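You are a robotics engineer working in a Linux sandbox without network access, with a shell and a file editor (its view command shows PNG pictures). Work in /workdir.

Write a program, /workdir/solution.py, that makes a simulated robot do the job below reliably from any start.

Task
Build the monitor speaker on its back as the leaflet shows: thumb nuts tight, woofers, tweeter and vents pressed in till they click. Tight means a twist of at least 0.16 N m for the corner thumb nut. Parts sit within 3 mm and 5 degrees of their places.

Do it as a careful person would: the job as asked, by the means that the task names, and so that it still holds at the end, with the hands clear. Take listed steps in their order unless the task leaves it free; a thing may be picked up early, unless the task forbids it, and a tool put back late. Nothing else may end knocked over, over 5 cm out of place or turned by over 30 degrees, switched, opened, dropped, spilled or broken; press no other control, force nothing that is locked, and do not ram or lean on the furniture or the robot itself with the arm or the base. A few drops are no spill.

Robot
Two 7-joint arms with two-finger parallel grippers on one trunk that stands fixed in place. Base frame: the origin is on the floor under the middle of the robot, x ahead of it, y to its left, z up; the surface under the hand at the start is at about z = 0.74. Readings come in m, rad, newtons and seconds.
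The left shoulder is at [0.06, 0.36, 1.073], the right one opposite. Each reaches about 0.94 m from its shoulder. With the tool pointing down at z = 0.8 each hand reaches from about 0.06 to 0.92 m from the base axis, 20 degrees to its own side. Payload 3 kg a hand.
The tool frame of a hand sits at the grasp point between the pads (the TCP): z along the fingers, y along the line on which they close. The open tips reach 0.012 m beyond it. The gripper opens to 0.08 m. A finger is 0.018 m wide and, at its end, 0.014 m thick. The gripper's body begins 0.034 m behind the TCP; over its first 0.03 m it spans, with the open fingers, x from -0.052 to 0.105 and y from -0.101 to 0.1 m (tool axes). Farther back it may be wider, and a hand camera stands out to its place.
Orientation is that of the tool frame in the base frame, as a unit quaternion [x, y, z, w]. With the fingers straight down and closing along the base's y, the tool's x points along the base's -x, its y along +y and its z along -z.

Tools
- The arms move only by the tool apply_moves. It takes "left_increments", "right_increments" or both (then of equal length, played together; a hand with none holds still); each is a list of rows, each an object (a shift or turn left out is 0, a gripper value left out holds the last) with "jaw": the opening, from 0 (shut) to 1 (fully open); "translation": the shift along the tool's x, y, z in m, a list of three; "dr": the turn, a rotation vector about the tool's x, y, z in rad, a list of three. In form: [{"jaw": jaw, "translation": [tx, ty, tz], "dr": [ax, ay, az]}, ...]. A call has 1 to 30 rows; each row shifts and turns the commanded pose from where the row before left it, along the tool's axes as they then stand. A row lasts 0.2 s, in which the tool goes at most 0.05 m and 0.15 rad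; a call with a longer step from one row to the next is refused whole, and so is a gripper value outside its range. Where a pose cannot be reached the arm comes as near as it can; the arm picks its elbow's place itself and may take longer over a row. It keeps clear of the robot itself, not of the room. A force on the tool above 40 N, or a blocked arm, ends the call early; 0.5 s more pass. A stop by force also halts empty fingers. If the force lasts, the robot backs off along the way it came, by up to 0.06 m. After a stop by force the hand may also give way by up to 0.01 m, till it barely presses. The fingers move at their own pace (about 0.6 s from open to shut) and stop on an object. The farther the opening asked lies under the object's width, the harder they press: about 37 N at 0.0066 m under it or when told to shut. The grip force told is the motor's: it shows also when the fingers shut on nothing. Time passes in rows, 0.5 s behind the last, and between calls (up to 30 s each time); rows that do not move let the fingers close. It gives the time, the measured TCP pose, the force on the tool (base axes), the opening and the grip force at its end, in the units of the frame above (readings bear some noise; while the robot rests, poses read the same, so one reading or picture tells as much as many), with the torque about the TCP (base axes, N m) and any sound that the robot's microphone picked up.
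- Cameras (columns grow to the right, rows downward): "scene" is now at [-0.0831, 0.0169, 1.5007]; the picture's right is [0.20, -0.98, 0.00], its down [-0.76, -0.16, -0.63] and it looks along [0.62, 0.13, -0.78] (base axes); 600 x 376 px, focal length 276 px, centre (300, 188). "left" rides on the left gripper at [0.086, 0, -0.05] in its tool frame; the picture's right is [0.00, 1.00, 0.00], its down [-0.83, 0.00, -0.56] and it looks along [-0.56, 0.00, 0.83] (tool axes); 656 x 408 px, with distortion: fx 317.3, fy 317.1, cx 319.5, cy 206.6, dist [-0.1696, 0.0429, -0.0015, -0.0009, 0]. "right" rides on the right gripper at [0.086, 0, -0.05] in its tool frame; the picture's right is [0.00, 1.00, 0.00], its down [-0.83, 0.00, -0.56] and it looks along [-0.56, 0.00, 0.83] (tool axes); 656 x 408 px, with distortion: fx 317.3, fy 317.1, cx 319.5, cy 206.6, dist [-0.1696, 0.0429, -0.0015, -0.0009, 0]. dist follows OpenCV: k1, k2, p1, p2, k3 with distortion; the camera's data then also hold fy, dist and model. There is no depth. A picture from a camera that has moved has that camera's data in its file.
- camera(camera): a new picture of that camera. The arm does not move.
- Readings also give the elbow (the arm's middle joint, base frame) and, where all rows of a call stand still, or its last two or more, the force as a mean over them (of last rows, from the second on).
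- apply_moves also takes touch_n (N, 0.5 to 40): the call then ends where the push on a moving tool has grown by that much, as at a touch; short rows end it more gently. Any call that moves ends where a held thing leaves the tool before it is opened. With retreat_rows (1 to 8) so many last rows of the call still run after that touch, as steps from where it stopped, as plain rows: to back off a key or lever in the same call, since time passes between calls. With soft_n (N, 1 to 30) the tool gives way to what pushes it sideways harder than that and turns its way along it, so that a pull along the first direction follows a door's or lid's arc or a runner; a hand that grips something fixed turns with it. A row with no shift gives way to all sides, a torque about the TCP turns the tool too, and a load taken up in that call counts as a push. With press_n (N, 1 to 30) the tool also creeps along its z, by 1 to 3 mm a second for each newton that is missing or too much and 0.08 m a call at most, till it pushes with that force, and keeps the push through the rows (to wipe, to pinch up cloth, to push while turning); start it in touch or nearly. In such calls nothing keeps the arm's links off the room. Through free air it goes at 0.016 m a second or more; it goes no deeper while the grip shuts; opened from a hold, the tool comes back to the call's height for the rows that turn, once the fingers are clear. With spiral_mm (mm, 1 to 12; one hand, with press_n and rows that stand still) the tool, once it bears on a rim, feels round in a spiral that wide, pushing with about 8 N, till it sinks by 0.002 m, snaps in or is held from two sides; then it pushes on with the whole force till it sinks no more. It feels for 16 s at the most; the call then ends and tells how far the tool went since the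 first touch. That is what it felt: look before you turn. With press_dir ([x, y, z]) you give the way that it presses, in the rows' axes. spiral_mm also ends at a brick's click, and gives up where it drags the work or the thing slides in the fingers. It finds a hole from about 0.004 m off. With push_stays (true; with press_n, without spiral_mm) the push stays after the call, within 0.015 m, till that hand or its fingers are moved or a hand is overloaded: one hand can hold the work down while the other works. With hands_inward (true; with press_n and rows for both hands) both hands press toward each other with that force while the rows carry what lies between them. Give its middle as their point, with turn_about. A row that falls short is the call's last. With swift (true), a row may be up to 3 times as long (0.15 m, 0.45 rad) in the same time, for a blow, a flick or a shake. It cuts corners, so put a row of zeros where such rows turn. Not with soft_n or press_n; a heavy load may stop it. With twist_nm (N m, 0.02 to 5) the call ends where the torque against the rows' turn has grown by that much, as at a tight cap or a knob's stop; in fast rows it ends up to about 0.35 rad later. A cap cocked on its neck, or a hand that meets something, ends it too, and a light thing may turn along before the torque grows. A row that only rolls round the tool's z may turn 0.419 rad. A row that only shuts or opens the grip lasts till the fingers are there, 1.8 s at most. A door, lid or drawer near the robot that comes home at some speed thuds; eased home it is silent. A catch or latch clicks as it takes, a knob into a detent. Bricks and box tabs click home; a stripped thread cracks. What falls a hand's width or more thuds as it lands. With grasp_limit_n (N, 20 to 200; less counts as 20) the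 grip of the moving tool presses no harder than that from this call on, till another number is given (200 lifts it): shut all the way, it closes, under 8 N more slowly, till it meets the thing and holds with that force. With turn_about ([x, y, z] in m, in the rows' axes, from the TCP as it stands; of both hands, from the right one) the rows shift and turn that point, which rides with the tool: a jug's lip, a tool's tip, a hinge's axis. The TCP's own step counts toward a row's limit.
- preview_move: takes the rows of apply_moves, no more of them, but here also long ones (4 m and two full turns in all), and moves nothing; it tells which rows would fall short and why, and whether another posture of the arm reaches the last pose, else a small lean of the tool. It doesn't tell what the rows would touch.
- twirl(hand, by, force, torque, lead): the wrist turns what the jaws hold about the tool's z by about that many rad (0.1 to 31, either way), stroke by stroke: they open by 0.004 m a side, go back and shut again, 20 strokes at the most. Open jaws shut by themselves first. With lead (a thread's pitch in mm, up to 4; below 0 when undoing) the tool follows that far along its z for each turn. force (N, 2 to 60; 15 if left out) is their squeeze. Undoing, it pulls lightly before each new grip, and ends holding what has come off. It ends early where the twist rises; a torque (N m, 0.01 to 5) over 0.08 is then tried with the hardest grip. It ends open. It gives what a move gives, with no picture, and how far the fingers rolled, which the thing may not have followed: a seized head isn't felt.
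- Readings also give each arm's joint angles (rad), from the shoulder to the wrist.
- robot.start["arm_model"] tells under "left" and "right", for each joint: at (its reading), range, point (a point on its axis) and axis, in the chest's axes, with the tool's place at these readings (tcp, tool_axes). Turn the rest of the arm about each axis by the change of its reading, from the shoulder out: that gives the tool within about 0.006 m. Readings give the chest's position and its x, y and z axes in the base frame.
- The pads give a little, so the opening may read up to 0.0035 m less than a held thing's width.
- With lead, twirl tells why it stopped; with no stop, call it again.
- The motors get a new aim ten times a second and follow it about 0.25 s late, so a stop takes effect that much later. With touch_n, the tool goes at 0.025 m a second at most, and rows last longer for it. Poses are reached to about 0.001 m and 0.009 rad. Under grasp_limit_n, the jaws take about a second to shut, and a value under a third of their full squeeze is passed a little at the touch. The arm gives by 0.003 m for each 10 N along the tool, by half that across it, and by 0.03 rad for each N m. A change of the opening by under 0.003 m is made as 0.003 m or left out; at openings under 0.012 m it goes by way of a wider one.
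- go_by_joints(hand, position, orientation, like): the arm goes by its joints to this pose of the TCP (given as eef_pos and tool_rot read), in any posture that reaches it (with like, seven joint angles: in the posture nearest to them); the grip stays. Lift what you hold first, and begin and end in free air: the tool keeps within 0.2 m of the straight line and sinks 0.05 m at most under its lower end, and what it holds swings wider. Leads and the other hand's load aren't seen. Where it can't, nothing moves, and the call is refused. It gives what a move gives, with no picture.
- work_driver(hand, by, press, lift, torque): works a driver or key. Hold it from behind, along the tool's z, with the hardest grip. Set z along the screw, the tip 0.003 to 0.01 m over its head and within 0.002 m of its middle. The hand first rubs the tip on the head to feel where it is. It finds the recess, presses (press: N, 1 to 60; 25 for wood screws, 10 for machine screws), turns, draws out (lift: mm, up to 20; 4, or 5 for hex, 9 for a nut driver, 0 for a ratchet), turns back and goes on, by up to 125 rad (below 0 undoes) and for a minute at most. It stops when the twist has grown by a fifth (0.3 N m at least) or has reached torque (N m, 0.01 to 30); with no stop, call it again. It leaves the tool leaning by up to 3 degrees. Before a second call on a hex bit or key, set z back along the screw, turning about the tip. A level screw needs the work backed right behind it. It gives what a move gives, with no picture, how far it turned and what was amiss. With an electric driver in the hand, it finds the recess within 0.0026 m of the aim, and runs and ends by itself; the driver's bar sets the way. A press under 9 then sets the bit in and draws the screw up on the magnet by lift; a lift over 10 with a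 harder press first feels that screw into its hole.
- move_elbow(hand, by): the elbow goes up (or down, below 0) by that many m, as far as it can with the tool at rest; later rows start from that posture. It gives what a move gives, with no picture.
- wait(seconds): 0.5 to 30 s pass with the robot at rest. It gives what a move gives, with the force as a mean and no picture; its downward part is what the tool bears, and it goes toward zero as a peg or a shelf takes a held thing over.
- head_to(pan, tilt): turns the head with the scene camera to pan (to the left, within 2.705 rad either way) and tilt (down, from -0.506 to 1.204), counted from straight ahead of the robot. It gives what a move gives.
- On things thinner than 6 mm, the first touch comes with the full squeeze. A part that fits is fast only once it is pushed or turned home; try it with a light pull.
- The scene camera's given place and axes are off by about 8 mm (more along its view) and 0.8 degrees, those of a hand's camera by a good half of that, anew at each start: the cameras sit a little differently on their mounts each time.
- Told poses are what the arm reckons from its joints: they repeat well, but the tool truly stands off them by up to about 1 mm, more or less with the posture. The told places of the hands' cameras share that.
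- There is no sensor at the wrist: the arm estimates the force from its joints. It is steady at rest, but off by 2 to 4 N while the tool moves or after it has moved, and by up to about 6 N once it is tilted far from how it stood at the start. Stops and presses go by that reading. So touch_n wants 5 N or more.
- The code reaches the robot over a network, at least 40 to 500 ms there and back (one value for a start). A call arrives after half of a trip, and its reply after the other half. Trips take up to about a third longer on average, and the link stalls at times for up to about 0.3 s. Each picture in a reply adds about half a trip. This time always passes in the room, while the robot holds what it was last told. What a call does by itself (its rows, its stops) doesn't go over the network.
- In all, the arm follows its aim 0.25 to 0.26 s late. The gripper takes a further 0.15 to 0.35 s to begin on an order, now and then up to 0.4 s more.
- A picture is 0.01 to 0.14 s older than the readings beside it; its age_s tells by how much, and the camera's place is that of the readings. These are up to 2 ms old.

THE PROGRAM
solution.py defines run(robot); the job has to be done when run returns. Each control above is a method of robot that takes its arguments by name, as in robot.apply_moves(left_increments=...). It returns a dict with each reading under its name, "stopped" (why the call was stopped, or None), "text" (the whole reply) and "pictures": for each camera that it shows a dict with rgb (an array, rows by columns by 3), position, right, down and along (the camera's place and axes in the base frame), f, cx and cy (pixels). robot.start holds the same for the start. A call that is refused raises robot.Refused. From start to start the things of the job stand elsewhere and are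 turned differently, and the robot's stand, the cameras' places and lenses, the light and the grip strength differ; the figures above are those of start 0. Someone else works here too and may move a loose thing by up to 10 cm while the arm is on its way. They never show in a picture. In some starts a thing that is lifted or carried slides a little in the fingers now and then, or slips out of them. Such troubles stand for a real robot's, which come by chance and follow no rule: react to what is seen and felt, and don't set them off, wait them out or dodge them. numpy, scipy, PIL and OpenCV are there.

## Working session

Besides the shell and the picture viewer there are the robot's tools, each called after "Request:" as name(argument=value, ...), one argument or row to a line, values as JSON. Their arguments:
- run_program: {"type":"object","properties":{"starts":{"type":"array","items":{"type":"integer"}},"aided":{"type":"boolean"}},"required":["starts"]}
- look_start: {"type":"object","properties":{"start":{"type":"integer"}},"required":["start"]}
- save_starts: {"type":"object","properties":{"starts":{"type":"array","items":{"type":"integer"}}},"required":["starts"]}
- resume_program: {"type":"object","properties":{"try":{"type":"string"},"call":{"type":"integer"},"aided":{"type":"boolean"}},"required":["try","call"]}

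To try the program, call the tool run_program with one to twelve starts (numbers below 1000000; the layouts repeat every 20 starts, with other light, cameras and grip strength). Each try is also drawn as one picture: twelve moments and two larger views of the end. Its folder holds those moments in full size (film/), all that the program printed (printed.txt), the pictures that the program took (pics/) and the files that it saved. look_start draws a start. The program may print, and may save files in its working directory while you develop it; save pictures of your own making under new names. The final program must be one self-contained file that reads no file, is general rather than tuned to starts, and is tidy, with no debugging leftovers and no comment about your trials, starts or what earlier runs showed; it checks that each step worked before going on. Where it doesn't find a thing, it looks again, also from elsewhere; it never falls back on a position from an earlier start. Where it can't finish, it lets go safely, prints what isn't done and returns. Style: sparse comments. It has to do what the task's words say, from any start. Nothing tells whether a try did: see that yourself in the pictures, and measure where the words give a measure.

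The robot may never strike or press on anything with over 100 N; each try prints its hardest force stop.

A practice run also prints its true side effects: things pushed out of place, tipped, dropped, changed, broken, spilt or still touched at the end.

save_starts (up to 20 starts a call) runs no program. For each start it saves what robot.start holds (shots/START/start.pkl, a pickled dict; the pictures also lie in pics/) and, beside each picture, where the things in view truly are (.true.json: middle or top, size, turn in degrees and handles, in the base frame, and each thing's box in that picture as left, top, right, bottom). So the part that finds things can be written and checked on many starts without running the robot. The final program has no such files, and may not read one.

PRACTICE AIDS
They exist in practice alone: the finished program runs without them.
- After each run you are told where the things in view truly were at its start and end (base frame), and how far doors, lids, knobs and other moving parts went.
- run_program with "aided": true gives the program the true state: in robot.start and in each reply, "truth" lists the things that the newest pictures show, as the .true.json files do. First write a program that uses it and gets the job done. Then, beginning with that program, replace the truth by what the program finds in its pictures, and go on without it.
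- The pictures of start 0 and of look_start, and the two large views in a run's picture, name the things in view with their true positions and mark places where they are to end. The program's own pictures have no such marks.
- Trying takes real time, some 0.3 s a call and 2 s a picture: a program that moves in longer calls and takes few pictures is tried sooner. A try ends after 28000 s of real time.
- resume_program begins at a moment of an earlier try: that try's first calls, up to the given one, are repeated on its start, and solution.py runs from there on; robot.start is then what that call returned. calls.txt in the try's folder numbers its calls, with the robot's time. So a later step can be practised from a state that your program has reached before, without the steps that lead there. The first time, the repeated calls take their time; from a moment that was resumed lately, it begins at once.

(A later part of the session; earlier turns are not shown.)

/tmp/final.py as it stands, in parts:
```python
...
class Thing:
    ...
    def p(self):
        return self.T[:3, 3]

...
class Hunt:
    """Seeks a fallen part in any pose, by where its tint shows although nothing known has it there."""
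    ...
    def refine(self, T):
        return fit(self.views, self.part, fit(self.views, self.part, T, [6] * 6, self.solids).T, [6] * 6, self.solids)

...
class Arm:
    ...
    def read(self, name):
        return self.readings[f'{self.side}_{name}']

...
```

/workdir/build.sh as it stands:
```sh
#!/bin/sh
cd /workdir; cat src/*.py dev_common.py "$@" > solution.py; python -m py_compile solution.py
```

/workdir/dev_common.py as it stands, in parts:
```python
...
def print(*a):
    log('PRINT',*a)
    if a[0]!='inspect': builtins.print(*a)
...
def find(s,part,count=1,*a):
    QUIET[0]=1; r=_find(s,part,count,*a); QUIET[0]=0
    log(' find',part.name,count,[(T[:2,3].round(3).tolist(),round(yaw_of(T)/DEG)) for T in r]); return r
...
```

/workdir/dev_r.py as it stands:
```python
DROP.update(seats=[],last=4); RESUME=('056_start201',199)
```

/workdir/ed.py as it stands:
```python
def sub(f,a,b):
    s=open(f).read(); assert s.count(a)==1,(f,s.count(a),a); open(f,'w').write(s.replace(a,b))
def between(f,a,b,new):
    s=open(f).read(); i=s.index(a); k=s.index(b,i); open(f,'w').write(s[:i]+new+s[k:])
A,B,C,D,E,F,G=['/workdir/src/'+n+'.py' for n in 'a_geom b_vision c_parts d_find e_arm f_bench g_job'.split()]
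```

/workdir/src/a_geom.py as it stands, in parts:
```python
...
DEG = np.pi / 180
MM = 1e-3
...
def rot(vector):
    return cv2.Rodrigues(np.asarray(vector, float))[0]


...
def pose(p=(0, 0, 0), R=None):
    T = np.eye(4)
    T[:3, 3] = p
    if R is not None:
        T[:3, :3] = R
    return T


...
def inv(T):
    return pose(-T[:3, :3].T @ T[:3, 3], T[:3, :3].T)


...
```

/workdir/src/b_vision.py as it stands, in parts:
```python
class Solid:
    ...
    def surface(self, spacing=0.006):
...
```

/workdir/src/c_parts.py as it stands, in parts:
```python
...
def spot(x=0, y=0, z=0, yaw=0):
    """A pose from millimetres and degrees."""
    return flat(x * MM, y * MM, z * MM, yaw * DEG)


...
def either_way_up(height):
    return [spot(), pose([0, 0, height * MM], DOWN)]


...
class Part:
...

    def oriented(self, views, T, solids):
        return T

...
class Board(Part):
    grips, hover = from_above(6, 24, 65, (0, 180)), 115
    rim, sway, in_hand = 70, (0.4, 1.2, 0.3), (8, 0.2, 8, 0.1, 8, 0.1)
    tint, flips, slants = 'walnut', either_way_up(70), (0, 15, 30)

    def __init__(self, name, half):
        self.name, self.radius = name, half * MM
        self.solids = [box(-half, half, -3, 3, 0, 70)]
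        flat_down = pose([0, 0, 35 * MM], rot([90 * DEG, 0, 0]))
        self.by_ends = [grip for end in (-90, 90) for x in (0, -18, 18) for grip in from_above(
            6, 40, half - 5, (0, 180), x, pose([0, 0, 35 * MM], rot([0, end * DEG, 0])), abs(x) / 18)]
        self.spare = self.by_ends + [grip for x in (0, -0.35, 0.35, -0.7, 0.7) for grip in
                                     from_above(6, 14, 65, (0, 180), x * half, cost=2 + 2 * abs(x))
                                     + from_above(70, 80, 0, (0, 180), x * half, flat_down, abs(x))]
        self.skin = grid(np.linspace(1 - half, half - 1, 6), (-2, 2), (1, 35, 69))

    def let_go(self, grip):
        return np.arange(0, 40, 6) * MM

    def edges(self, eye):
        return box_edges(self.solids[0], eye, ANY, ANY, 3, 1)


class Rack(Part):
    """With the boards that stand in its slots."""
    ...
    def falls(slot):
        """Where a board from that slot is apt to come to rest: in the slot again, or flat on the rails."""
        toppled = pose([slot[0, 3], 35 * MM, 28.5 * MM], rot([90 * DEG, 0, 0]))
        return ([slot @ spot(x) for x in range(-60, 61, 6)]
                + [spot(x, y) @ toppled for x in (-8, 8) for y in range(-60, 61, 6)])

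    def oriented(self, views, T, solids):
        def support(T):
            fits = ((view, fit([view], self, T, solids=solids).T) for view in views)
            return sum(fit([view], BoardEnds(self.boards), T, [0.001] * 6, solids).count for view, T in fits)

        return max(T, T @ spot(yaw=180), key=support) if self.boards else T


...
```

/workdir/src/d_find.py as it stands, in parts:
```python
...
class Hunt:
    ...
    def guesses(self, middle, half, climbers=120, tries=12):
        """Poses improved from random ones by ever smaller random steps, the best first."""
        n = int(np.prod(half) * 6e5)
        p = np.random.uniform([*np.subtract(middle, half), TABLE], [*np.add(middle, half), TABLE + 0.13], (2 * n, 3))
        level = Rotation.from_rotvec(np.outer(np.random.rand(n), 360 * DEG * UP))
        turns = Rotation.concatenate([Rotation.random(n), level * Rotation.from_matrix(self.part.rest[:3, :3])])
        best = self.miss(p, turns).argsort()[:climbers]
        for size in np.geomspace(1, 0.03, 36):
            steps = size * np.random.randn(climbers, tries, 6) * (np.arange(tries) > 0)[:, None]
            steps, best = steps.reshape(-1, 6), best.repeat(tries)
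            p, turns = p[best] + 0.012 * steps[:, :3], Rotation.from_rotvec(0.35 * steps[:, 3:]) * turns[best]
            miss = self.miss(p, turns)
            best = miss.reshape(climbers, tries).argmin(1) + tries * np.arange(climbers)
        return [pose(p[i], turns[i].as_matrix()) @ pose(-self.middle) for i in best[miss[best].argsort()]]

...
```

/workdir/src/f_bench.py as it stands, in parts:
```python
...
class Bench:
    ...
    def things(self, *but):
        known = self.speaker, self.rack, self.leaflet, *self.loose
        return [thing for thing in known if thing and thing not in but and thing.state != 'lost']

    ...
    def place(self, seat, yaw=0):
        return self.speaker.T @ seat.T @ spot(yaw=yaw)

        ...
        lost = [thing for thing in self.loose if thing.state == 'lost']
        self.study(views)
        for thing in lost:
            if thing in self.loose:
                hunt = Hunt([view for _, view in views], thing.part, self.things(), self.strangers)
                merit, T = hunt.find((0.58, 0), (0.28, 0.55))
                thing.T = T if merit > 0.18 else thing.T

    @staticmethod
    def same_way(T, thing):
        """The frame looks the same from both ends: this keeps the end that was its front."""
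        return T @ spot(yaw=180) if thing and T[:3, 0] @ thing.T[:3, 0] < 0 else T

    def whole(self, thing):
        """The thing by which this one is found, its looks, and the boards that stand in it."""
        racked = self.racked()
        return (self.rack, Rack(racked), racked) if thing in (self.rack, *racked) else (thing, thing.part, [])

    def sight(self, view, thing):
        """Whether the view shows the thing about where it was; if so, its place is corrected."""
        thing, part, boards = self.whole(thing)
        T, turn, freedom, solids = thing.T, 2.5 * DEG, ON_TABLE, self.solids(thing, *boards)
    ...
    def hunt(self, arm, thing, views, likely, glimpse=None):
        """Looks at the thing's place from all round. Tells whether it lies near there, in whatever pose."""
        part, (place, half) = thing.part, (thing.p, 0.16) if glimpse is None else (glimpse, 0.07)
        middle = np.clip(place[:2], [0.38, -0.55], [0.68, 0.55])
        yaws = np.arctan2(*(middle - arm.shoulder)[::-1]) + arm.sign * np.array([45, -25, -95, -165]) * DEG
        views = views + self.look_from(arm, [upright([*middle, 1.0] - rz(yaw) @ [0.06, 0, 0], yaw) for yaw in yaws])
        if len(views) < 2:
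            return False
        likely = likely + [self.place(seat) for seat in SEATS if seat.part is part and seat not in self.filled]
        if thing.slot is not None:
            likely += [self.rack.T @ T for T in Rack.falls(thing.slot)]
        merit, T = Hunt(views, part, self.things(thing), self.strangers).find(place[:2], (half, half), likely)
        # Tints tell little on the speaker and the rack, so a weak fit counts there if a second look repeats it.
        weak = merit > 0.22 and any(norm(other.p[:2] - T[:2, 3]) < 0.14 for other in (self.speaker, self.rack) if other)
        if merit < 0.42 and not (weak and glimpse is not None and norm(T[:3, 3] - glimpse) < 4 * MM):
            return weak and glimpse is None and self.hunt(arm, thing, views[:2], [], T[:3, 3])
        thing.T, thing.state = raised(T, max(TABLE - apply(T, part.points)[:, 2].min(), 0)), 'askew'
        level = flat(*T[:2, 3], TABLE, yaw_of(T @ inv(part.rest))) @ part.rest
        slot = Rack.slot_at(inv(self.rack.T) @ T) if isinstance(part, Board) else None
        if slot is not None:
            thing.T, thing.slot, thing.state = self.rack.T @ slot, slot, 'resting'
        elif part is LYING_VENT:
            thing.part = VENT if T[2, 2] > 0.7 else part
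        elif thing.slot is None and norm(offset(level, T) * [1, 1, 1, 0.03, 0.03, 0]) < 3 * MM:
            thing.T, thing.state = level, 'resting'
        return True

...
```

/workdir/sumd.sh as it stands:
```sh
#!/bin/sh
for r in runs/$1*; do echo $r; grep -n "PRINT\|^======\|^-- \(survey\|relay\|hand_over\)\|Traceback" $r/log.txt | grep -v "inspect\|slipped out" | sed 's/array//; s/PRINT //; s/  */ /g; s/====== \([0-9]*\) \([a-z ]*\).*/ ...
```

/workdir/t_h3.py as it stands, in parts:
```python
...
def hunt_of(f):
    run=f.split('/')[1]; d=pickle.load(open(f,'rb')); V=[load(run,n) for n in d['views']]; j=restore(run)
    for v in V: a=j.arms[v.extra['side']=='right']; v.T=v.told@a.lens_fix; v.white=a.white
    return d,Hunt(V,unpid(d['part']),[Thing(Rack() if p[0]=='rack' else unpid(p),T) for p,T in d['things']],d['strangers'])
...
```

```bash
cd /workdir && sed -n 134,177p src/f_bench.py; grep -n "^class Thing" -A32 src/*.py | cut -d- -f3-
```

```text
    def study(self, views):
        """Finds afresh everything that rests on the table."""
        for arm, view in views:
            view.T, view.white = view.told @ arm.lens_fix, arm.white
        views, racked = [view for _, view in views], self.racked()
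        held, places = [arm.load for arm in self.arms], [thing.p for thing in self.things()]
        resting = [thing for thing in self.loose if thing not in held and thing.state == 'resting' and thing.on_table]
        self.loose = [thing for thing in self.loose if thing not in resting + racked]
        if not self.leaflet:
            matches = Plan(views).matches(LEAFLET, 1)
            self.leaflet = next((Thing(LEAFLET, T) for score, T in matches if score > 0.5), None)
        for T in Plan(views, self.solids(self.speaker, self.rack)).find(Speaker(self.filled)):
            self.speaker = Thing(Speaker(self.filled), self.same_way(T, self.speaker))
        if not self.rack:
            racked = [Thing(part, slot, slot) for part, slot in zip([LONG_BOARD] * 2 + [SHORT_BOARD] * 2, Rack.slots)]
        for T in Plan(views, self.solids(self.rack)).find(Rack(racked)):
            self.rack = Thing(Rack(), T)
        if self.rack:
            self.loose += [Thing(board.part, self.rack.T @ board.slot, board.slot) for board in racked]
        for part in (BAFFLE, WOOFER, CROSSOVER, PAD, TWEETER, LYING_VENT, NUT):
            count = sum(seat.part.name == part.name and seat not in self.filled for seat in SEATS)
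            alike = [thing for thing in self.loose if thing.part.name == part.name]
            lost = [thing for thing in alike if thing.state == 'lost']
            count -= len(alike) - len(lost)
            strangers = self.strangers[:None if lost else 0]
            found = Plan(views, self.solids()).find(part, count, strangers) if count > 0 else []
            missing = [Thing(part, thing.T, state='lost') for thing in resting if thing.part.name == part.name
                       and all(norm(thing.p - T[:3, 3]) > 0.01 for T in found)]
            self.loose = [thing for thing in self.loose if thing not in lost] + (lost + missing)[:count - len(found)]
            for T in found:
                known = not lost or any(norm(T[:3, 3] - p) < 0.01 for p in places)
                self.loose.append(Thing(part, T, state='resting' if known else 'lost'))
        self.clutter, self.room = Plan(views, self.solids()).clutter()

    def survey(self):
        views = self.look_round(np.random.uniform([-0.07, -0.05], [0, 0.05]))
        lost = [thing for thing in self.loose if thing.state == 'lost']
        self.study(views)
        for thing in lost:
            if thing in self.loose:
                hunt = Hunt([view for _, view in views], thing.part, self.things(), self.strangers)
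                merit, T = hunt.find((0.58, 0), (0.28, 0.55))
                thing.T = T if merit > 0.18 else thing.T

src/d_find.py:46:class Thing:
    """A part and where it is: resting, askew after a fall, or lost near there. A board has its slot in the rack."""

    def __init__(self, part, T, slot=None, state='resting'):
        self.part, self.T, self.slot, self.state = part, T, slot, state
        self.origin = T[:2, 3]

    @property
    def p(self):
        return self.T[:3, 3]

    @property
    def body(self):
        return [solid.moved(self.T) for solid in self.part.body]

    @property
    def solids(self):
        return [solid.moved(self.T) for solid in self.part.solids]

    @property
    def on_table(self):
        return (self.T @ inv(self.part.rest))[2, 3] < TABLE + 5 * MM

    def move(self, T, boards):
        self.T = T
        for board in boards:
            board.T = T @ board.slot


class Plan:
    """Pictures merged into maps of the table from above, without what the solids cover."""
    CELL, MIDDLE, HALF = 2 * MM, (0.6, 0), (0.4, 0.62)
```

```bash
cd /workdir && python - <<'E'
from ed import *
s=open(C).read()
i=s.index("    @staticmethod\n    def falls(slot):"); k=s.index("    def oriented(self, views, T, solids):\n        def support")
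s=s[:i]+'''    @staticmethod
    def toppled(slot):
        """The poses of a board from that slot that lies flat on the rails."""
        return [spot(slot[0, 3] / MM + x, y, 28.5) @ Board.fallen for x in (-8, 8) for y in range(-25, 96, 6)]

'''+s[k:]
open(C,'w').write(s)
sub(C,'''    @property
    def body(self):
        return self.solids

    @cached_property
    def points(self):
        return np.vstack([solid.surface() for solid in self.body])
''','''    @property
    def body(self):
        return self.solids

    @property
    def fallen(self):
        return self.rest

    @cached_property
    def points(self):
        return np.vstack([solid.surface() for solid in self.body])
''')
sub(C,'''    tint, flips, slants = 'walnut', either_way_up(70), (0, 15, 30)
''','''    tint, flips, slants, fallen = 'walnut', either_way_up(70), (0, 15, 30), pose(R=rot([90 * DEG, 0, 0]))
''')
sub(C,"flat_down = pose([0, 0, 35 * MM], rot([90 * DEG, 0, 0]))","flat_down = spot(z=35) @ self.fallen")
sub(D,"Rotation.from_matrix(self.part.rest[:3, :3])])","Rotation.from_matrix(self.part.fallen[:3, :3])])")
sub(F,'''        if thing.slot is not None:
            likely += [self.rack.T @ T for T in Rack.falls(thing.slot)]
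        merit, T = Hunt(views, part, self.things(thing), self.strangers).find(place[:2], (half, half), likely)
''','''        hunt = Hunt(views, part, self.things(thing), self.strangers)
        if thing.slot is not None:
            fits = [hunt.refine(self.rack.T @ T) for T in Rack.toppled(thing.slot)]
            likely += [found.T for found in fits if hunt.merit(found) > 0.37]
            likely += [self.rack.T @ thing.slot @ spot(x) for x in range(-60, 61, 6)]
        merit, T = hunt.find(place[:2], (half, half), likely)
''')
E
awk 'length>120{print FILENAME": "FNR}' src/*.py; grep -n "def spot" -A4 src/a_geom.py; ./build.sh; python t_lint.py | grep -v "unused arg"; cat > t_h6.py <<'E'
from t_h3 import *
from multiprocessing import Pool
def one(f):
    d,h=hunt_of(f)
    R=[T for p,T in d['things'] if p[0]=='rack'][0]
    fits=[h.refine(R@T) for T in Rack.toppled(Rack.slots[1])]; b=max(fits,key=h.merit)
    return f,round(h.merit(b),2),((inv(R)@b.T@spot(z=35))[:3,3]*1e3).round()
if __name__=='__main__':
    with Pool(2) as P:
        for r in P.map(one,['runs/052_start221/hunts/131.pkl','runs/058_start201/hunts/239.pkl','runs/056_start201/hunts/199.pkl','runs/056_start210/hunts/197.pkl']): print(r)
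E
python t_h6.py
```

```text
('runs/052_start221/hunts/131.pkl', np.float64(0.46), array([ 1., -9., 31.]))
('runs/058_start201/hunts/239.pkl', np.float64(0.31), array([ -6., -24.,  28.]))
('runs/056_start201/hunts/199.pkl', np.float64(0.54), array([ 2., 12., 29.]))
('runs/056_start210/hunts/197.pkl', np.float64(0.3), array([  9., -27.,  25.]))
```

```bash
cd /workdir && rm -rf src_bak_059; cp -r src src_bak_059; echo "DROP.update(seats=[0,1,4,5,7,8,10,12,13,14,15])" > dev_r.py; ./build.sh dev_drop.py dev_r.py
```

```text
(no output)
```

Request:
run_program(
  starts=[202,206,211,218],
)

```text
start 202: the program ran to its end; ended at 1229 s after 598 calls; force stops 0; side effects: none; picture: runs/059_start202/film.png
truly, at the start (base frame, m): speaker frame middle [0.499, 0.034, 0.792], turned -87.0 degrees; crossover board middle [0.315, -0.159, 0.75], turned -129.0 degrees; damping pad middle [0.599, 0.217, 0.755], turned -27.0 degrees; damping pad middle [0.342, 0.288, 0.755], turned 168.0 degrees; long side board middle [0.466, 0.303, 0.783], turned -88.0 degrees; long side board middle [0.511, 0.304, 0.783], turned -88.0 degrees; short side board middle [0.42, 0.36, 0.783], turned -88.0 degrees; short side board middle [0.423, 0.244, 0.783], turned -88.0 degrees; front baffle middle [0.344, 0.029, 0.758], turned -94.0 degrees; corner thumb nut middle [0.631, -0.189, 0.747], turned -1.0 degrees; corner thumb nut middle [0.358, -0.286, 0.747], turned -24.0 degrees; corner thumb nut middle [0.659, -0.239, 0.747], turned 93.0 degrees; corner thumb nut middle [0.54, -0.383, 0.747], turned -94.0 degrees; tweeter middle [0.482, -0.166, 0.752], turned -150.0 degrees; bass vent middle [0.412, -0.149, 0.751], turned 145.0 degrees; bass vent middle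 [0.481, -0.367, 0.751], turned -114.0 degrees
truly, at the end (base frame, m): speaker frame middle [0.489, 0.054, 0.792], turned -90.0 degrees; crossover board middle [0.488, 0.054, 0.764], turned -90.0 degrees; damping pad middle [0.488, -0.007, 0.769], turned 87.0 degrees; damping pad middle [0.488, 0.115, 0.769], turned -90.0 degrees; long side board middle [0.538, 0.054, 0.789], turned -90.0 degrees; long side board middle [0.44, 0.055, 0.789], turned -90.0 degrees; short side board middle [0.489, -0.05, 0.789], turned 180.0 degrees; short side board middle [0.596, 0.207, 0.775], turned -60.0 degrees; front baffle middle [0.344, 0.03, 0.758], turned -94.0 degrees; corner thumb nut middle [0.631, -0.189, 0.747], turned -1.0 degrees; corner thumb nut middle [0.358, -0.286, 0.747], turned -24.0 degrees; corner thumb nut middle [0.659, -0.239, 0.747], turned 93.0 degrees; corner thumb nut middle [0.54, -0.383, 0.747], turned -94.0 degrees; tweeter middle [0.48, -0.165, 0.756], turned -123.0 degrees; bass vent middle [0.412, -0.149, 0.751], turned 145.0 degrees; bass vent middle [0.481, -0.367, 0.751], turned -114.0 degrees
GIVEN UP short side board

start 206: the program ran to its end; ended at 3384 s after 1715 calls; force stops 1, the hardest at 40 N; side effects: none; picture: runs/059_start206/film.png
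truly, at the start (base frame, m): speaker frame middle [0.556, 0.059, 0.792], turned -90.0 degrees; crossover board middle [0.358, -0.164, 0.75], turned 95.0 degrees; damping pad middle [0.461, 0.377, 0.755], turned -57.0 degrees; damping pad middle [0.473, 0.27, 0.755], turned -41.0 degrees; long side board middle [0.61, 0.325, 0.783], turned -80.0 degrees; long side board middle [0.655, 0.333, 0.783], turned -80.0 degrees; short side board middle [0.556, 0.373, 0.783], turned -80.0 degrees; short side board middle [0.577, 0.259, 0.783], turned -80.0 degrees; front baffle middle [0.407, 0.08, 0.758], turned -90.0 degrees; corner thumb nut middle [0.644, -0.352, 0.747], turned 28.0 degrees; corner thumb nut middle [0.505, -0.127, 0.747], turned 14.0 degrees; corner thumb nut middle [0.588, -0.164, 0.747], turned -13.0 degrees; corner thumb nut middle [0.437, -0.368, 0.747], turned -107.0 degrees; tweeter middle [0.757, -0.13, 0.752], turned -128.0 degrees; bass vent middle [0.388, -0.075, 0.751], turned -15.0 degrees; bass vent middle [0.666, -0.189, 0.751], turned 119.0 degrees
truly, at the end (base frame, m): speaker frame middle [0.554, 0.054, 0.792], turned -89.0 degrees; long side board middle [0.603, 0.055, 0.789], turned -89.0 degrees; long side board middle [0.506, 0.053, 0.789], turned -89.0 degrees; short side board middle [0.553, 0.158, 0.789], turned 1.0 degrees; short side board middle [0.557, -0.05, 0.789], turned 1.0 degrees; front baffle middle [0.555, 0.053, 0.828], turned -89.0 degrees; corner thumb nut middle [0.601, 0.159, 0.84], turned 0.0 degrees; corner thumb nut middle [0.503, 0.157, 0.84], turned -26.0 degrees; corner thumb nut middle [0.605, -0.049, 0.84], turned -112.0 degrees; corner thumb nut middle [0.507, -0.051, 0.84], turned -102.0 degrees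; tweeter middle [0.555, 0.053, 0.829], turned -113.0 degrees; bass vent middle [0.519, 0.052, 0.822], turned 18.0 degrees; bass vent middle [0.591, 0.053, 0.822], turned 108.0 degrees; woofer middle [0.755, -0.057, 0.764], turned -93.0 degrees; woofer middle [0.554, 0.115, 0.822], turned 177.0 degrees; white piano key middle [0.423, -0.565, 0.752], turned -88.0 degrees
GIVEN UP woofer

start 211: the program ran to its end; ended at 2308 s after 901 calls; force stops 0; side effects: none; picture: runs/059_start211/film.png
truly, at the start (base frame, m): speaker frame middle [0.604, 0.088, 0.792], turned -7.0 degrees; crossover board middle [0.384, -0.118, 0.75], turned 150.0 degrees; damping pad middle [0.373, 0.358, 0.755], turned 56.0 degrees; damping pad middle [0.4, 0.261, 0.755], turned 34.0 degrees; long side board middle [0.576, 0.295, 0.783], turned -100.0 degrees; long side board middle [0.62, 0.287, 0.783], turned -100.0 degrees; short side board middle [0.541, 0.36, 0.783], turned -100.0 degrees; short side board middle [0.521, 0.246, 0.783], turned -100.0 degrees; front baffle middle [0.4, 0.087, 0.758], turned -90.0 degrees; corner thumb nut middle [0.42, -0.413, 0.747], turned -5.0 degrees; corner thumb nut middle [0.399, -0.195, 0.747], turned -99.0 degrees; corner thumb nut middle [0.349, -0.214, 0.747], turned 138.0 degrees; corner thumb nut middle [0.584, -0.133, 0.747], turned -96.0 degrees; tweeter middle [0.509, -0.151, 0.752], turned 101.0 degrees; bass vent middle [0.427, -0.254, 0.751], turned -129.0 degrees; bass vent middle [0.351, -0.349, 0.751], turned 66.0 degrees
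truly, at the end (base frame, m): speaker frame middle [0.604, 0.088, 0.792], turned -7.0 degrees; crossover board middle [0.604, 0.088, 0.764], turned 173.0 degrees; damping pad middle [0.543, 0.097, 0.769], turned -8.0 degrees; damping pad middle [0.666, 0.081, 0.769], turned -7.0 degrees; long side board middle [0.61, 0.137, 0.789], turned -7.0 degrees; long side board middle [0.597, 0.039, 0.789], turned -7.0 degrees; short side board middle [0.541, 0.36, 0.783], turned -100.0 degrees; short side board middle [0.688, 0.079, 0.804], turned -152.0 degrees; front baffle middle [0.4, 0.087, 0.758], turned -90.0 degrees; corner thumb nut middle [0.42, -0.413, 0.747], turned -5.0 degrees; corner thumb nut middle [0.399, -0.195, 0.747], turned -99.0 degrees; corner thumb nut middle [0.349, -0.214, 0.747], turned 138.0 degrees; corner thumb nut middle [0.584, -0.133, 0.747], turned -96.0 degrees; tweeter middle [0.509, -0.151, 0.752], turned 101.0 degrees; bass vent middle [0.427, -0.254, 0.751], turned -129.0 degrees; bass vent middle [0.351, -0.349, 0.751], turned 66.0 degrees
GIVEN UP short side board

start 218: the program ran to its end; ended at 2464 s after 1017 calls; force stops 0; side effects: none; picture: runs/059_start218/film.png
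truly, at the start (base frame, m): speaker frame middle [0.563, 0.19, 0.792], turned -89.0 degrees; crossover board middle [0.393, -0.17, 0.75], turned 164.0 degrees; damping pad middle [0.394, 0.482, 0.755], turned 158.0 degrees; damping pad middle [0.395, 0.351, 0.755], turned 27.0 degrees; long side board middle [0.608, 0.439, 0.783], turned -102.0 degrees; long side board middle [0.652, 0.43, 0.783], turned -102.0 degrees; short side board middle [0.576, 0.505, 0.783], turned -102.0 degrees; short side board middle [0.552, 0.391, 0.783], turned -102.0 degrees; front baffle middle [0.393, 0.166, 0.758], turned -74.0 degrees; corner thumb nut middle [0.574, -0.143, 0.747], turned -105.0 degrees; corner thumb nut middle [0.6, 0.035, 0.747], turned 141.0 degrees; corner thumb nut middle [0.664, -0.081, 0.747], turned -138.0 degrees; corner thumb nut middle [0.392, -0.011, 0.747], turned 156.0 degrees; tweeter middle [0.695, -0.175, 0.752], turned -168.0 degrees; bass vent middle [0.656, 0.128, 0.751], turned 89.0 degrees; bass vent middle [0.526, 0.028, 0.751], turned 33.0 degrees
truly, at the end (base frame, m): speaker frame middle [0.563, 0.19, 0.792], turned -89.0 degrees; crossover board middle [0.563, 0.19, 0.764], turned 91.0 degrees; damping pad middle [0.565, 0.128, 0.769], turned 91.0 degrees; long side board middle [0.513, 0.188, 0.789], turned -89.0 degrees; long side board middle [0.612, 0.19, 0.789], turned -88.0 degrees; short side board middle [0.576, 0.505, 0.783], turned -102.0 degrees; short side board middle [0.555, 0.234, 0.787], turned -91.0 degrees; front baffle middle [0.393, 0.166, 0.758], turned -73.0 degrees; corner thumb nut middle [0.574, -0.143, 0.747], turned -105.0 degrees; corner thumb nut middle [0.64, 0.001, 0.747], turned 89.0 degrees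; corner thumb nut middle [0.664, -0.081, 0.747], turned -138.0 degrees; corner thumb nut middle [0.392, -0.011, 0.747], turned 156.0 degrees; tweeter middle [0.695, -0.175, 0.752], turned -168.0 degrees; bass vent middle [0.462, 0.382, 0.751], turned 54.0 degrees; bass vent middle [0.48, -0.019, 0.751], turned -56.0 degrees; woofer middle [0.48, 0.46, 0.759], turned -126.0 degrees
GIVEN UP short side board
```

```bash
cd /workdir && ./sumd.sh 059 | cut -c1-600
```

```text
runs/059_start202
;@41 crossover board ;drop;#67 v6 0.58 [499. 36. 764.] tilt 3 None
@95 damping pad ;relay;drop;#127 v6 0.69 [593. 218. 754.] tilt 1 None
@149 damping pad 
@169 long side board 
@200 long side board ;drop;#226 v6 0.76 [447. 36. 792.] tilt 82 None;long side board: the fingers missed the long side board;#248 v6 0.68 [446. 42. 793.] tilt 83 None;long side board: the fingers missed the long side board;survey;#275 v8 0.51 [446. 48. 793.] tilt 81 None;#294 v6 0.73 [445. 48. 794.] tilt 82 None;long side board: the fingers missed the long side board;#320 v6 0.71 [444. 54. 794.] tilt 82 None;hand_over
@372 short side board ;drop;#399 v6 0.25 [483. 212. 764.] tilt 88 None;#407 v6 0.48 [484. 203. 773.] tilt 88 None;hand_over;short side board: the fingers missed the short side board;#455 v6 0.73 [ 527. -159. 783.] tilt 90 None;hand_over
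@495 short side board ;short side board: the left arm did not get where it was sent;short side board: the left arm did not get where it was sent;short side board: the left arm did not get where it was sent;survey;short side board: the left arm did not get where it was sent;short side board: the left arm did not get where it was sent;short side board: the left arm did not get where it was sent;survey;short side board: the left arm did not get where it was sent;short side board: the left arm did not get where it was sent;stopped: the left arm did not get where it was sent;NOT DONE;
runs/059_start206
;@41 crossover board ;#69 v6 0.77 [ 359. -159. 750.] tilt 1 None;drop;#91 v6 0.89 [ 353. -160. 750.] tilt 0 None
@110 damping pad ;drop;#139 v6 0.67 [463. 378. 755.] tilt 2 None
@162 damping pad 
@181 long side board 
@209 long side board ;drop;#235 v6 0.84 [517. 90. 789.] tilt 1 None
@262 short side board ;drop;#296 v6 0.68 [498. 192. 781.] tilt 90 None;hand_over
@337 short side board 
@367 front baffle ;drop;#396 v6 0.81 [554. 57. 829.] tilt 0 None
@415 thumb nut ;drop;#454 v6 0.12 [601. 161. 840.] tilt 165 None;survey;#476 v8 0.11 [497. 167. 829.] tilt 113 None;#491 v6 0.51 [ 645. -191. 749.] tilt 39 None
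@548 thumb nut 
@598 thumb nut ;drop;#624 v6 0.66 [604. 111. 841.] tilt 1 None
@673 thumb nut 
@726 tweeter ;drop;#751 v6 0.79 [ 757. -127. 751.] tilt 0 None
@779 bass vent ;hand_over;drop;#817 v6 0.53 [599. 48. 846.] tilt 42 None;bass vent: it did not go in;hand_over
@920 bass vent ;relay;hand_over;drop;#981 v6 0.65 [460. 181. 751.] tilt 82 None;relay;hand_over
@1039 woofer ;drop;#1063 v6 0.25 [758. -56. 765.] tilt 174 None;survey;#1085 v8 0.00 [ 819. -539. 788.] tilt 66 None;#1099 v6 0.21 [755. -58. 772.] tilt 163 None;survey;#1121 v8 0.00 [ 772. -489. 863.] tilt 35 None;#1135 v6 0.22 [777. -56. 776.] tilt 140 None;survey;#1158 v8 0.05 [ 709. -548. 787.] tilt 26 None;#1172 v6 0.22 [777. -59. 773.] tilt 135 None;survey;#1192 v8 0.00 [ 844. -133. 882.] tilt 122 None;#1205 v6 0.22 [777. -59. 778.] tilt 141 None;survey;#1227 v8 0.21 [ 433. -525. 768.] tilt 56 None;#1240 v6 0.06 [ 256. -385. 777.] tilt 75 None;survey;#1261 v8 0.03 [ 802. -496. 869.] tilt
@1667 woofer ;NOT DONE;
runs/059_start211
;@41 crossover board ;drop;#74 v6 0.81 [ 386. -121. 749.] tilt 1 None
@96 damping pad ;drop;#126 v6 0.71 [413. 321. 755.] tilt 1 None
@145 damping pad 
@167 long side board ;drop;#189 v6 0.64 [621. 287. 782.] tilt 1 None
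@215 long side board 
@245 short side board ;drop;#272 v6 0.15 [707. 76. 791.] tilt 3 None;survey;#290 v8 0.13 [678. 79. 791.] tilt 64 None;#305 v6 0.16 [685. 77. 788.] tilt 72 None;survey;#327 v8 0.16 [666. 73. 805.] tilt 82 None;#342 v6 0.23 [685. 82. 799.] tilt 51 None;#350 v6 0.20 [684. 76. 789.] tilt 74 None;survey;#369 v8 0.12 [672. 74. 788.] tilt 77 None;#369 v8 0.44 [638. -50. 756.] tilt 1 None;#384 v6 0.15 [683. 77. 787.] tilt 76 None;survey;#402 v8 0.17 [680. 74. 792.] tilt 73 None;#418 v6 0.16 [685. 78. 787.] tilt 72 None;survey;#438 v8 0.15 [678. 71. 793.] tilt 68 None;#453 v6 0.16 [684. 79. 786.] tilt 
runs/059_start218
;@41 crossover board ;drop;#70 v6 0.41 [563. 183. 772.] tilt 10 None;#79 v6 0.42 [563. 183. 772.] tilt 9 None;relay
@124 damping pad ;drop;#149 v6 0.73 [464. 260. 755.] tilt 1 None
@167 damping pad ;relay;relay;relay;relay;relay
@297 long side board 
@325 long side board ;drop;#348 v6 0.80 [519. 213. 792.] tilt 8 None
@373 short side board ;drop;#396 v6 0.20 [556. 417. 782.] tilt 2 None;survey;#415 v8 0.13 [554. 235. 788.] tilt 65 None;#429 v6 0.21 [549. 387. 781.] tilt 3 None;survey;#447 v8 0.14 [560. 234. 784.] tilt 50 None;#462 v6 0.19 [556. 417. 783.] tilt 5 None;survey;#484 v8 0.14 [556. 239. 785.] tilt 79 None;#497 v6 0.21 [549. 386. 780.] tilt 2 None;survey;#515 v8 0.13 [562. 235. 784.] tilt 46 None;#529 v6 0.21 [549. 386. 780.] tilt 2 None;survey;#550 v8 0.15 [558. 232. 789.] tilt 67 None;#563 v6 0.20 [555. 416. 782.] tilt 3 None;survey;#583 v8 0.14 [559. 237. 792.] tilt 64 None;#603 v6 0.26 [559. 2
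```

```bash
cd /workdir && grep -n "====== 495" -A34 runs/059_start202/log.txt | cut -c1-175; tail -12 runs/059_start202/log.txt | cut -c1-175
```

```text
596:====== 495 short side board [104.   0.]
597--- pick left short side board 
598-  #496 1095s r x15  [ 299.4 -599.6 1051.1] -0.3 [-1.  3.  2.] g79.9 0N m0.08 J-0.3,-0.2 
599-  #497 1096s l x2  [488.9 -49.6 929.5] -0.0 [ 1.  0. -2.] g15.6 0N m-0.03 J-0.3,0.1 
600-  #498 1099s l x11  [420.1 244.  929.4] -87.7 [-0. -1. -1.] g23.5 0N m0.05 J-0.5,-0.2 
601-  #499 1099s l x1 touch=12 [420.4 244.  927. ] -87.6 [ 0. -0. -1.] g23.5 0N m0.12 J-0.5,-0.2 
602- loc 115 board rack [1.01 6.96 0.  ] [0.   0.   0.02] 0.75 n261
603-  #501 1104s l x3 touch=12 [422.  251.2 831.8] -87.6 [1. 1. 2.] g23.5 0N m-0.04 J-0.5,0.1 
604-  #502 1105s l x1  [422.9 250.2 832.8] -87.6 [0. 0. 0.] g23.5 0N m-0.08 J-0.5,0.1 
605-  #503 1106s l x1  [423.2 251.2 832.9] -87.6 [ 0. -0. -0.] g23.5 0N m-0.09 J-0.5,0.1 
606-  #504 1107s l x1  [423.2 251.2 832.9] -88.1 [ 1.  0. -0.] g23.5 0N m-0.10 J-0.5,0.1 
607-  #505 1108s l x5 touch=8 [423.4 251.  812.7] -88.1 [1. 2. 1.] g23.5 0N m0.08 J-0.4,0.3 
608-  #506 1109s l x1 grasp=200 [423.5 250.8 812.7] -88.1 [1. 2. 1.] g5.4 27N m0.07 J-0.4,0.3 
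609-  #507 1111s l x3  [422.9 251.1 842.5] -88.1 [ 1.  0. -2.] g5.4 27N m-0.14 J-0.5,0.0 
610--- approach left 
611-  #508 1113s l x2  [423.1 250.7 929.5] -88.1 [-0.  3. -1.] g5.4 27N m-0.09 J-0.5,-0.2 
612-  #509 1114s l move_elbow by=0.3 [423.1 250.8 929.5] -88.1 [-0.  3. -1.] g5.4 27N m-0.09 J-0.5,-0.2 
613-  #510 1117s l x11  [488.6 159.6 929.6] -0.3 [ 1.  2. -1.] g5.4 27N m-0.04 J-0.3,0.0 
614- loc 116 speaker frame [ 1.16  0.09 -0.34] [ 0.    0.   -0.01] 0.66 n285
615-  #512 1122s r x15  [489.1 -40.6 970.9] 89.8 [-0. -0. -0.] g79.9 0N m0.17 J-0.0,0.7 
616--- watch left 
617- loc 117 speaker frame [ 0.6  -0.7  -0.43] [ 0.    0.   -0.59] 0.65 n332
618- held 117 short side board [ 9.   0.4 -0.6] [-0.1  0.2  0. ] 0.68 n78
619-   -> [112.02 111.9 ] [105.   10.7 126. ] [ -0.1   0.3 -90.1]
620-  #514 1124s l x1 touch=12 [500.7 159.3 900. ] -0.3 [3. 1. 9.] g5.4 27N m0.05 J-0.3,0.1 
621-  #515 1125s l x1  [500.3 158.8 898.3] -0.3 [ 6.  2. 10.] g5.4 28N m-0.02 J-0.3,0.1 
622-  #516 1126s l x1  [499.9 158.5 897.2] -0.3 [ 6.  2. 11.] g5.4 27N m-0.01 J-0.3,0.1 
623-  #517 1126s l x1  [499.6 158.2 897.1] -0.3 [ 6.  1. 12.] g5.4 27N m0.00 J-0.3,0.1 
624- loc 118 speaker frame [-0.22 -0.28  0.45] [ 0.    0.   -0.03] 0.52 n167
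625- loc 118 speaker frame [-0.15 -0.63  0.24] [0.   0.   0.12] 0.53 n173
626--- watch left 
627- loc 119 speaker frame [-1.16 -1.44  1.36] [ 0.    0.   -0.29] 0.56 n278
628- held 119 short side board [-1.4  0.1 -1. ] [-0.   9.8  0. ] 0.54 n55
629-   -> [89.62 74.59] [103.9   8.8  96.1] [  7.7   7.9 -89.9]
630-  #520 1129s l x2 touch=12 [497.5 157.7 890.9] -0.2 [5. 1. 6.] g5.4 27N m0.07 J-0.3,-0.1 
  #590 1225s l x11 touch=9 [566.8 196.5 943.5] -39.3 [ 2. -1. -1.] g79.9 0N m-0.15 J0.3,-2.6 
PRINT short side board: the left arm did not get where it was sent
-- look_for left short side board
-- hunt left short side board  
  #591 1226s l x13  [568.  199.1 944.7] -41.9 [ 1. -1. -0.] g79.9 0N m-0.01 J0.3,-2.6 
  #592 1226s l x13 touch=9 [567.9 201.8 944.4] -44.5 [ 1. -3. -1.] g79.9 0N m-0.06 J0.3,-2.6 
PRINT short side board: the left arm did not get where it was sent
PRINT stopped: the left arm did not get where it was sent
  #593 1227s l x11  [555.3 219.4 948.5] -42.7 [ 3.  0. -0.] g79.9 0N m-0.16 J0.3,-2.6 
  #594 1229s l x11 touch=9 [542.6 236.5 951.3] -40.8 [ 4. -3. -1.] g79.9 0N m-0.23 J0.4,-2.7 
PRINT not done: a short side board is not fitted; a front baffle is not fitted; a thumb nut is not fitted; a thumb nut is not fitted; a thumb nut is not fitted; a thumb nut is
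real 1204
```

```bash
cd /workdir && sed -n '631,684p' runs/059_start202/log.txt | cut -c1-150; grep -n "def unwind\|unwind()" -B6 -A3 src/f_bench.py; grep -n "J%\|' J" dev_common.py | cut -c1-260
```

```text
  #521 1130s l x1  [497.1 158.1 891.2] -0.0 [ 6. -1.  7.] g5.4 28N m-0.03 J-0.3,-0.1 
  #522 1131s l x1  [497.2 158.  891.1] -0.1 [ 6. -0.  7.] g5.4 27N m-0.04 J-0.3,-0.1 
  #523 1132s l x1  [497.2 158.  891.1] -0.0 [ 6. -1.  7.] g5.4 27N m-0.04 J-0.3,-0.1 
-- sway_down left   
  #524 1138s l x24 touch=7 [498.7 157.7 882.2] -0.3 [4. 0. 7.] g5.4 27N m0.02 J-0.3,-0.1 
   -> True [103.7  -0.8  78.9] [  0.3   0.1 -90.1]
-- watch left 
 loc 120 speaker frame [-1.6   2.45 -0.96] [ 0.    0.   -0.41] 0.45 n205
 held 120 short side board [-3.   0.2  0.2] [-0. 27.  0.] 0.92 n93
   -> [95.59 55.81] [103.9  23.8  89.7] [ 21.5  21.2 -88.3]
  #526 1139s l x2  [496.3 158.5 894.8] -0.3 [-1.  0. -2.] g5.4 27N m-0.14 J-0.3,-0.1 
  #527 1140s l x1 touch=9 [497.6 157.6 900.3] -0.3 [-1.  0. -4.] g5.4 27N m-0.15 J-0.3,-0.1 
-- watch left 
 loc 121 speaker frame [ 0.57 -0.14 -1.23] [ 0.    0.   -0.43] 0.66 n339
 held 121 short side board [ 2.3  0.2 -1.9] [-0.   0.3  0. ] 0.74 n67
   -> [115.33  75.33] [103.8  27.6 109.3] [ 21.4  21.6 -88.4]
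  #529 1143s l x4 touch=12 [498.2 155.9 897.1] 0.0 [1. 2. 1.] g5.4 27N m-0.06 J-1.3,-0.2 stopped in row 4: TOUCH
  #530 1144s l x1 touch=9 [498.4 157.1 895.8] 0.1 [ 3. -2.  7.] g5.4 27N m0.05 J-1.3,-0.2 
  #531 1145s l x1  [498.8 157.1 895.2] 0.1 [ 5. -1. 10.] g5.4 27N m0.07 J-1.3,-0.2 
  #532 1145s l x1  [498.7 157.4 894.7] -0.1 [ 5. -2. 10.] g5.4 27N m0.10 J-1.3,-0.2 
  #533 1146s l x1  [498.8 157.8 894.2] -0.1 [ 5. -2. 10.] g5.8 27N m0.06 J-1.2,-0.2 
 loc 122 speaker frame [-2.25 -1.91  0.9 ] [0.   0.   2.74] 0.51 n31
 loc 122 speaker frame [-2.1  -1.5   0.81] [0.   0.   2.02] 0.48 n31
-- watch left 
 loc 123 speaker frame [-1.06  1.03  0.21] [ 0.    0.   -0.47] 0.45 n219
 held 123 short side board [-1.1  0.2  2.4] [-0.  12.6  0. ] 0.89 n72
   -> [89.52 70.76] [106.2   2.6  94.1] [  9.9   9.7 -92.4]
  #536 1149s l x2 touch=12 [493.7 157.7 896.8] 1.5 [ 3. -2.  3.] g5.8 27N m0.42 J-1.3,-0.1 stopped in row 2: TOUCH
  #537 1150s l x2 touch=9 [488.1 156.4 890. ] 2.5 [ 5. -1.  1.] g5.4 27N m0.24 J-1.2,0.1 
  #538 1151s l x1  [488.1 156.3 890.1] 2.4 [ 4. -1.  1.] g5.4 27N m0.24 J-1.2,0.1 
  #539 1152s l x1  [487.9 156.1 890.3] 2.1 [ 3. -0. -0.] g5.4 27N m0.13 J-1.2,0.1 
  #540 1152s l x1  [487.9 155.7 891.2] 2.8 [ 3.  0. -0.] g5.4 27N m0.00 J-1.2,0.1 
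-- sway_down left   
  #541 1158s l x24 touch=7 [489.2 155.4 882.3] 2.7 [ 2.  1. -0.] g5.4 27N m0.04 J-1.2,0.1 
   -> True [103.4  -1.2  79.6] [ -0.2  -0.2 -90. ]
-- watch left 
 loc 124 speaker frame [-0.75  1.52  1.38] [ 0.    0.   -0.57] 0.44 n193
 held 124 short side board [1.1 0.  0.9] [0.  3.1 0. ] 0.85 n62
   -> [66.64 62.35] [103.4   2.1  78.5] [  2.2   2.3 -90. ]
  #543 1159s l x1 touch=12 [488.  156.1 883.5] 3.3 [2. 0. 0.] g5.4 27N m-0.13 J-1.1,0.1 
  #544 1160s l x14 touch=8 [488.1 155.9 883.2] 3.3 [1. 0. 0.] g5.4 27N m-0.02 J-1.2,0.1 stopped in row 2: TOUCH
  #545 1163s l x12 press=6 [490.9 156.3 882.5] 3.4 [-1. -1.  8.] g5.4 27N m0.06 J-1.2,0.1 
  #546 1164s l x14 touch=8 [490.8 157.  882.6] 3.7 [2. 0. 2.] g5.4 27N m-0.16 J-1.2,0.1 stopped in row 3: TOUCH
  #547 1167s l x12 press=6 [493.4 156.4 882. ] 3.7 [ 0. -1.  7.] g5.4 27N m-0.05 J-1.1,0.1 
  #548 1168s l x14 touch=8 [493.7 155.9 881.7] 3.7 [1. 0. 4.] g5.4 27N m-0.20 J-1.2,0.0 stopped in row 2: TOUCH
  #549 1171s l x12 press=6 [495.6 156.  881.2] 3.7 [-1.  1.  9.] g5.4 27N m-0.05 J-1.2,0.0 
  #550 1172s l x2  [495.8 156.4 899. ] 3.7 [1. 0. 0.] g5.4 27N m-0.02 J-1.2,0.0 
-- watch left 
 loc 125 speaker frame [-1.1   1.75  1.27] [ 0.    0.   -0.49] 0.46 n229
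 held 125 short side board [-0.3  0.   0.4] [-0.  -0.2  0. ] 0.83 n63
   -> [83.65 78.87] [103.6  -4.6  95.3] [  2.    2.9 -89.2]
  #552 1174s l x1 touch=12 [487.9 155.7 895. ] 2.6 [2. 1. 0.] g5.4 27N m0.03 J-1.3,-0.1 
  #553 1174s l x1  [488.1 155.7 895.2] 2.6 [2. 1. 0.] g5.4 27N m-0.02 J-1.2,-0.0 
  #554 1175s l x1  [487.9 155.6 895.2] 2.6 [2. 1. 0.] g5.4 27N m0.00 J-1.2,-0.0 
78-        if goal[2, 3] < height or (opening and abs(arm.gap - opening) > 2 * MM):
79-            arm.go(goal, opening=opening, touch_n=12)
80-
81-    def park(self, arm):
82-        if norm(offset(arm.aim, arm.home)) > 0.02:
83-            self.travel(arm, arm.home, alone=False)
84:            arm.unwind()
85-
86-    # ---- looking
87-
31:        log('  #%d %.0fs'%(NCALL[0],r['t']),a.side[0],control if not n else 'x%d'%n,' '.join('%s=%.3g'%(x[:5],y) for x,y in k.items() if isinstance(y,(int,float))),(a.pose[:3,3]*1e3).round(1),'%.1f'%(yaw_and_lean(a.pose)[0]/DEG),np.round(a.read('force')),'g
```

```bash
cd /workdir && sed -n '685,730p' runs/059_start202/log.txt | cut -c1-170 | grep -v "^ loc\|^ held\|^   ->"; sed -n 31p dev_common.py | cut -c260-500; grep -n "POSTURE\|self.home" src/e_arm.py | head -4
```

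```text
  #555 1176s l x1  [487.7 155.9 895.5] 2.8 [4. 1. 1.] g5.4 27N m0.02 J-1.2,-0.0 
-- watch left 
  #558 1178s l x1 touch=12 [495.5 155.9 887.7] 4.0 [2. 0. 2.] g5.4 27N m0.09 J-1.2,-0.0 
  #559 1179s l x1  [495.4 155.7 887.7] 3.8 [2. 0. 1.] g5.4 27N m0.08 J-1.2,-0.0 
-- sway_down left   
  #560 1182s l x24 touch=7 [495.8 155.7 883.6] 4.2 [2. 0. 6.] g5.4 27N m0.24 J-1.2,-0.0 stopped in row 14: TOUCH
  #561 1187s l x18 press=6 [498.2 156.5 882.8] 4.2 [ 1.  2. 12.] g5.4 27N m-0.04 J-1.2,-0.0 
  #562 1189s l x18 press=6 [498.1 158.9 883.5] 5.1 [ 3. -2.  6.] g5.4 27N m-0.08 J-1.2,0.0 
-- watch left 
  #564 1190s l x1 touch=12 [498.1 158.9 883.5] 5.1 [ 3. -2.  8.] g5.4 27N m-0.17 J-1.2,0.1 
  #565 1191s l x1 touch=9 [493.2 158.4 884.1] 4.7 [ 1. -0.  5.] g5.4 27N m-0.02 J-1.2,0.0 stopped in row 1: TOUCH
PRINT short side board: the left arm did not get where it was sent
-- set_down left 
  #566 1195s r x15  [ 298.3 -599.1 1049.6] 0.0 [ 0.  1. -0.] g79.9 0N m0.02 J-0.3,-0.2 
  #567 1196s l x2  [493.3 158.  927.2] 4.5 [ 2.  0. -1.] g5.4 27N m-0.05 J-1.4,0.0 
  #568 1198s l move_elbow by=0.3 [493.6 158.1 927.3] 4.5 [ 3.  1. -1.] g5.4 26N m-0.06 J-1.0,0.7 
  #569 1201s l x15  [601.2 196.1 928.4] -60.0 [ 2. -0. -1.] g5.4 28N m-0.07 J0.3,-2.0 
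  #570 1206s l x3 touch=12 [602.1 196.2 837.8] -59.9 [ 1. -2.  2.] g5.4 27N m0.19 J0.5,-1.9 
  #571 1206s l x1 touch=12 [601.9 196.  829.7] -60.0 [ 2. -2.  0.] g5.4 27N m0.06 J0.5,-1.9 
  #572 1207s l x1  [600.8 196.2 830.6] -60.0 [ 2. -2. -0.] g5.4 27N m-0.04 J0.5,-1.9 
  #573 1208s l x1  [601.2 196.2 830.8] -59.6 [ 1. -1. -1.] g5.4 27N m0.15 J0.5,-1.9 
  #574 1209s l x1  [601.5 195.9 831.6] -59.7 [ 1. -2. -2.] g5.4 27N m0.10 J0.5,-1.9 
  #575 1211s l x5 touch=7 [601.1 195.7 808.6] -59.8 [ 2.  0. -0.] g5.4 27N m-0.14 J0.6,-1.9 
  #576 1212s l x1  [601.1 195.7 808.5] -59.9 [ 2. -1. -0.] g15.6 0N m-0.18 J0.6,-1.9 
  #577 1213s l x3  [601.4 195.4 848.3] -59.9 [ 2. -2. -2.] g15.6 0N m-0.23 J0.5,-1.9 
-- look_for left short side board
  #578 1214s l x2  [601.6 195.6 929. ] -60.0 [ 2.  1. -1.] g15.6 0N m-0.28 J0.3,-2.1 
  #579 1216s l x15  [592.7 185.8 941.4] -48.3 [ 2. -1. -2.] g79.9 0N m-0.15 J0.6,-2.8 
  #580 1216s l x12 touch=9 [591.1 185.4 941.4] -47.8 [ 2. -1. -2.] g79.9 0N m-0.18 J0.6,-2.8 
PRINT short side board: the left arm did not get where it was sent
-- look_for left short side board
  #581 1217s l x12  [590.1 185.8 941.5] -47.3 [ 2. -0. -1.] g79.9 0N m-0.20 J0.6,-2.8 
  #582 1218s l x12 touch=9 [589.1 186.7 941.4] -46.6 [ 3. -0. -1.] g79.9 0N m-0.16 J0.6,-2.7 
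PRINT short side board: the left arm did not get where it was sent
-- survey
  #583 1219s l x12  [585.6 189.3 941.2] -46.1 [ 3. -1. -1.] g79.9 0N m-0.08 J0.6,-2.7 
  #584 1220s l x12 touch=9 [581.8 190.8 942.2] -45.0 [ 2. -1. -1.] g79.9 0N m-0.16 J0.5,-2.7 
PRINT short side board: the left arm did not get where it was sent
1f %.0fN'%(a.gap*1e3,a.read('finger_force')),'m%.2f'%a.read('moment')[2],'J%.1f,%.1f'%(a.read('joint angles')[2],a.read('joint angles')[4]),extra)
46:    POSTURE = [-0.78, -0.5, 0, 2.6, 0, 1, -0.78]
52:        self.home = upright([0.3, 0.6 * self.sign, 1.05], 0)
122:                self.call('go_by_joints', hand=self.side, position=self.home[:3, 3].tolist(),
123:                          orientation=Rotation.from_matrix(self.home[:3, :3]).as_quat().tolist(), like=self.POSTURE)
```

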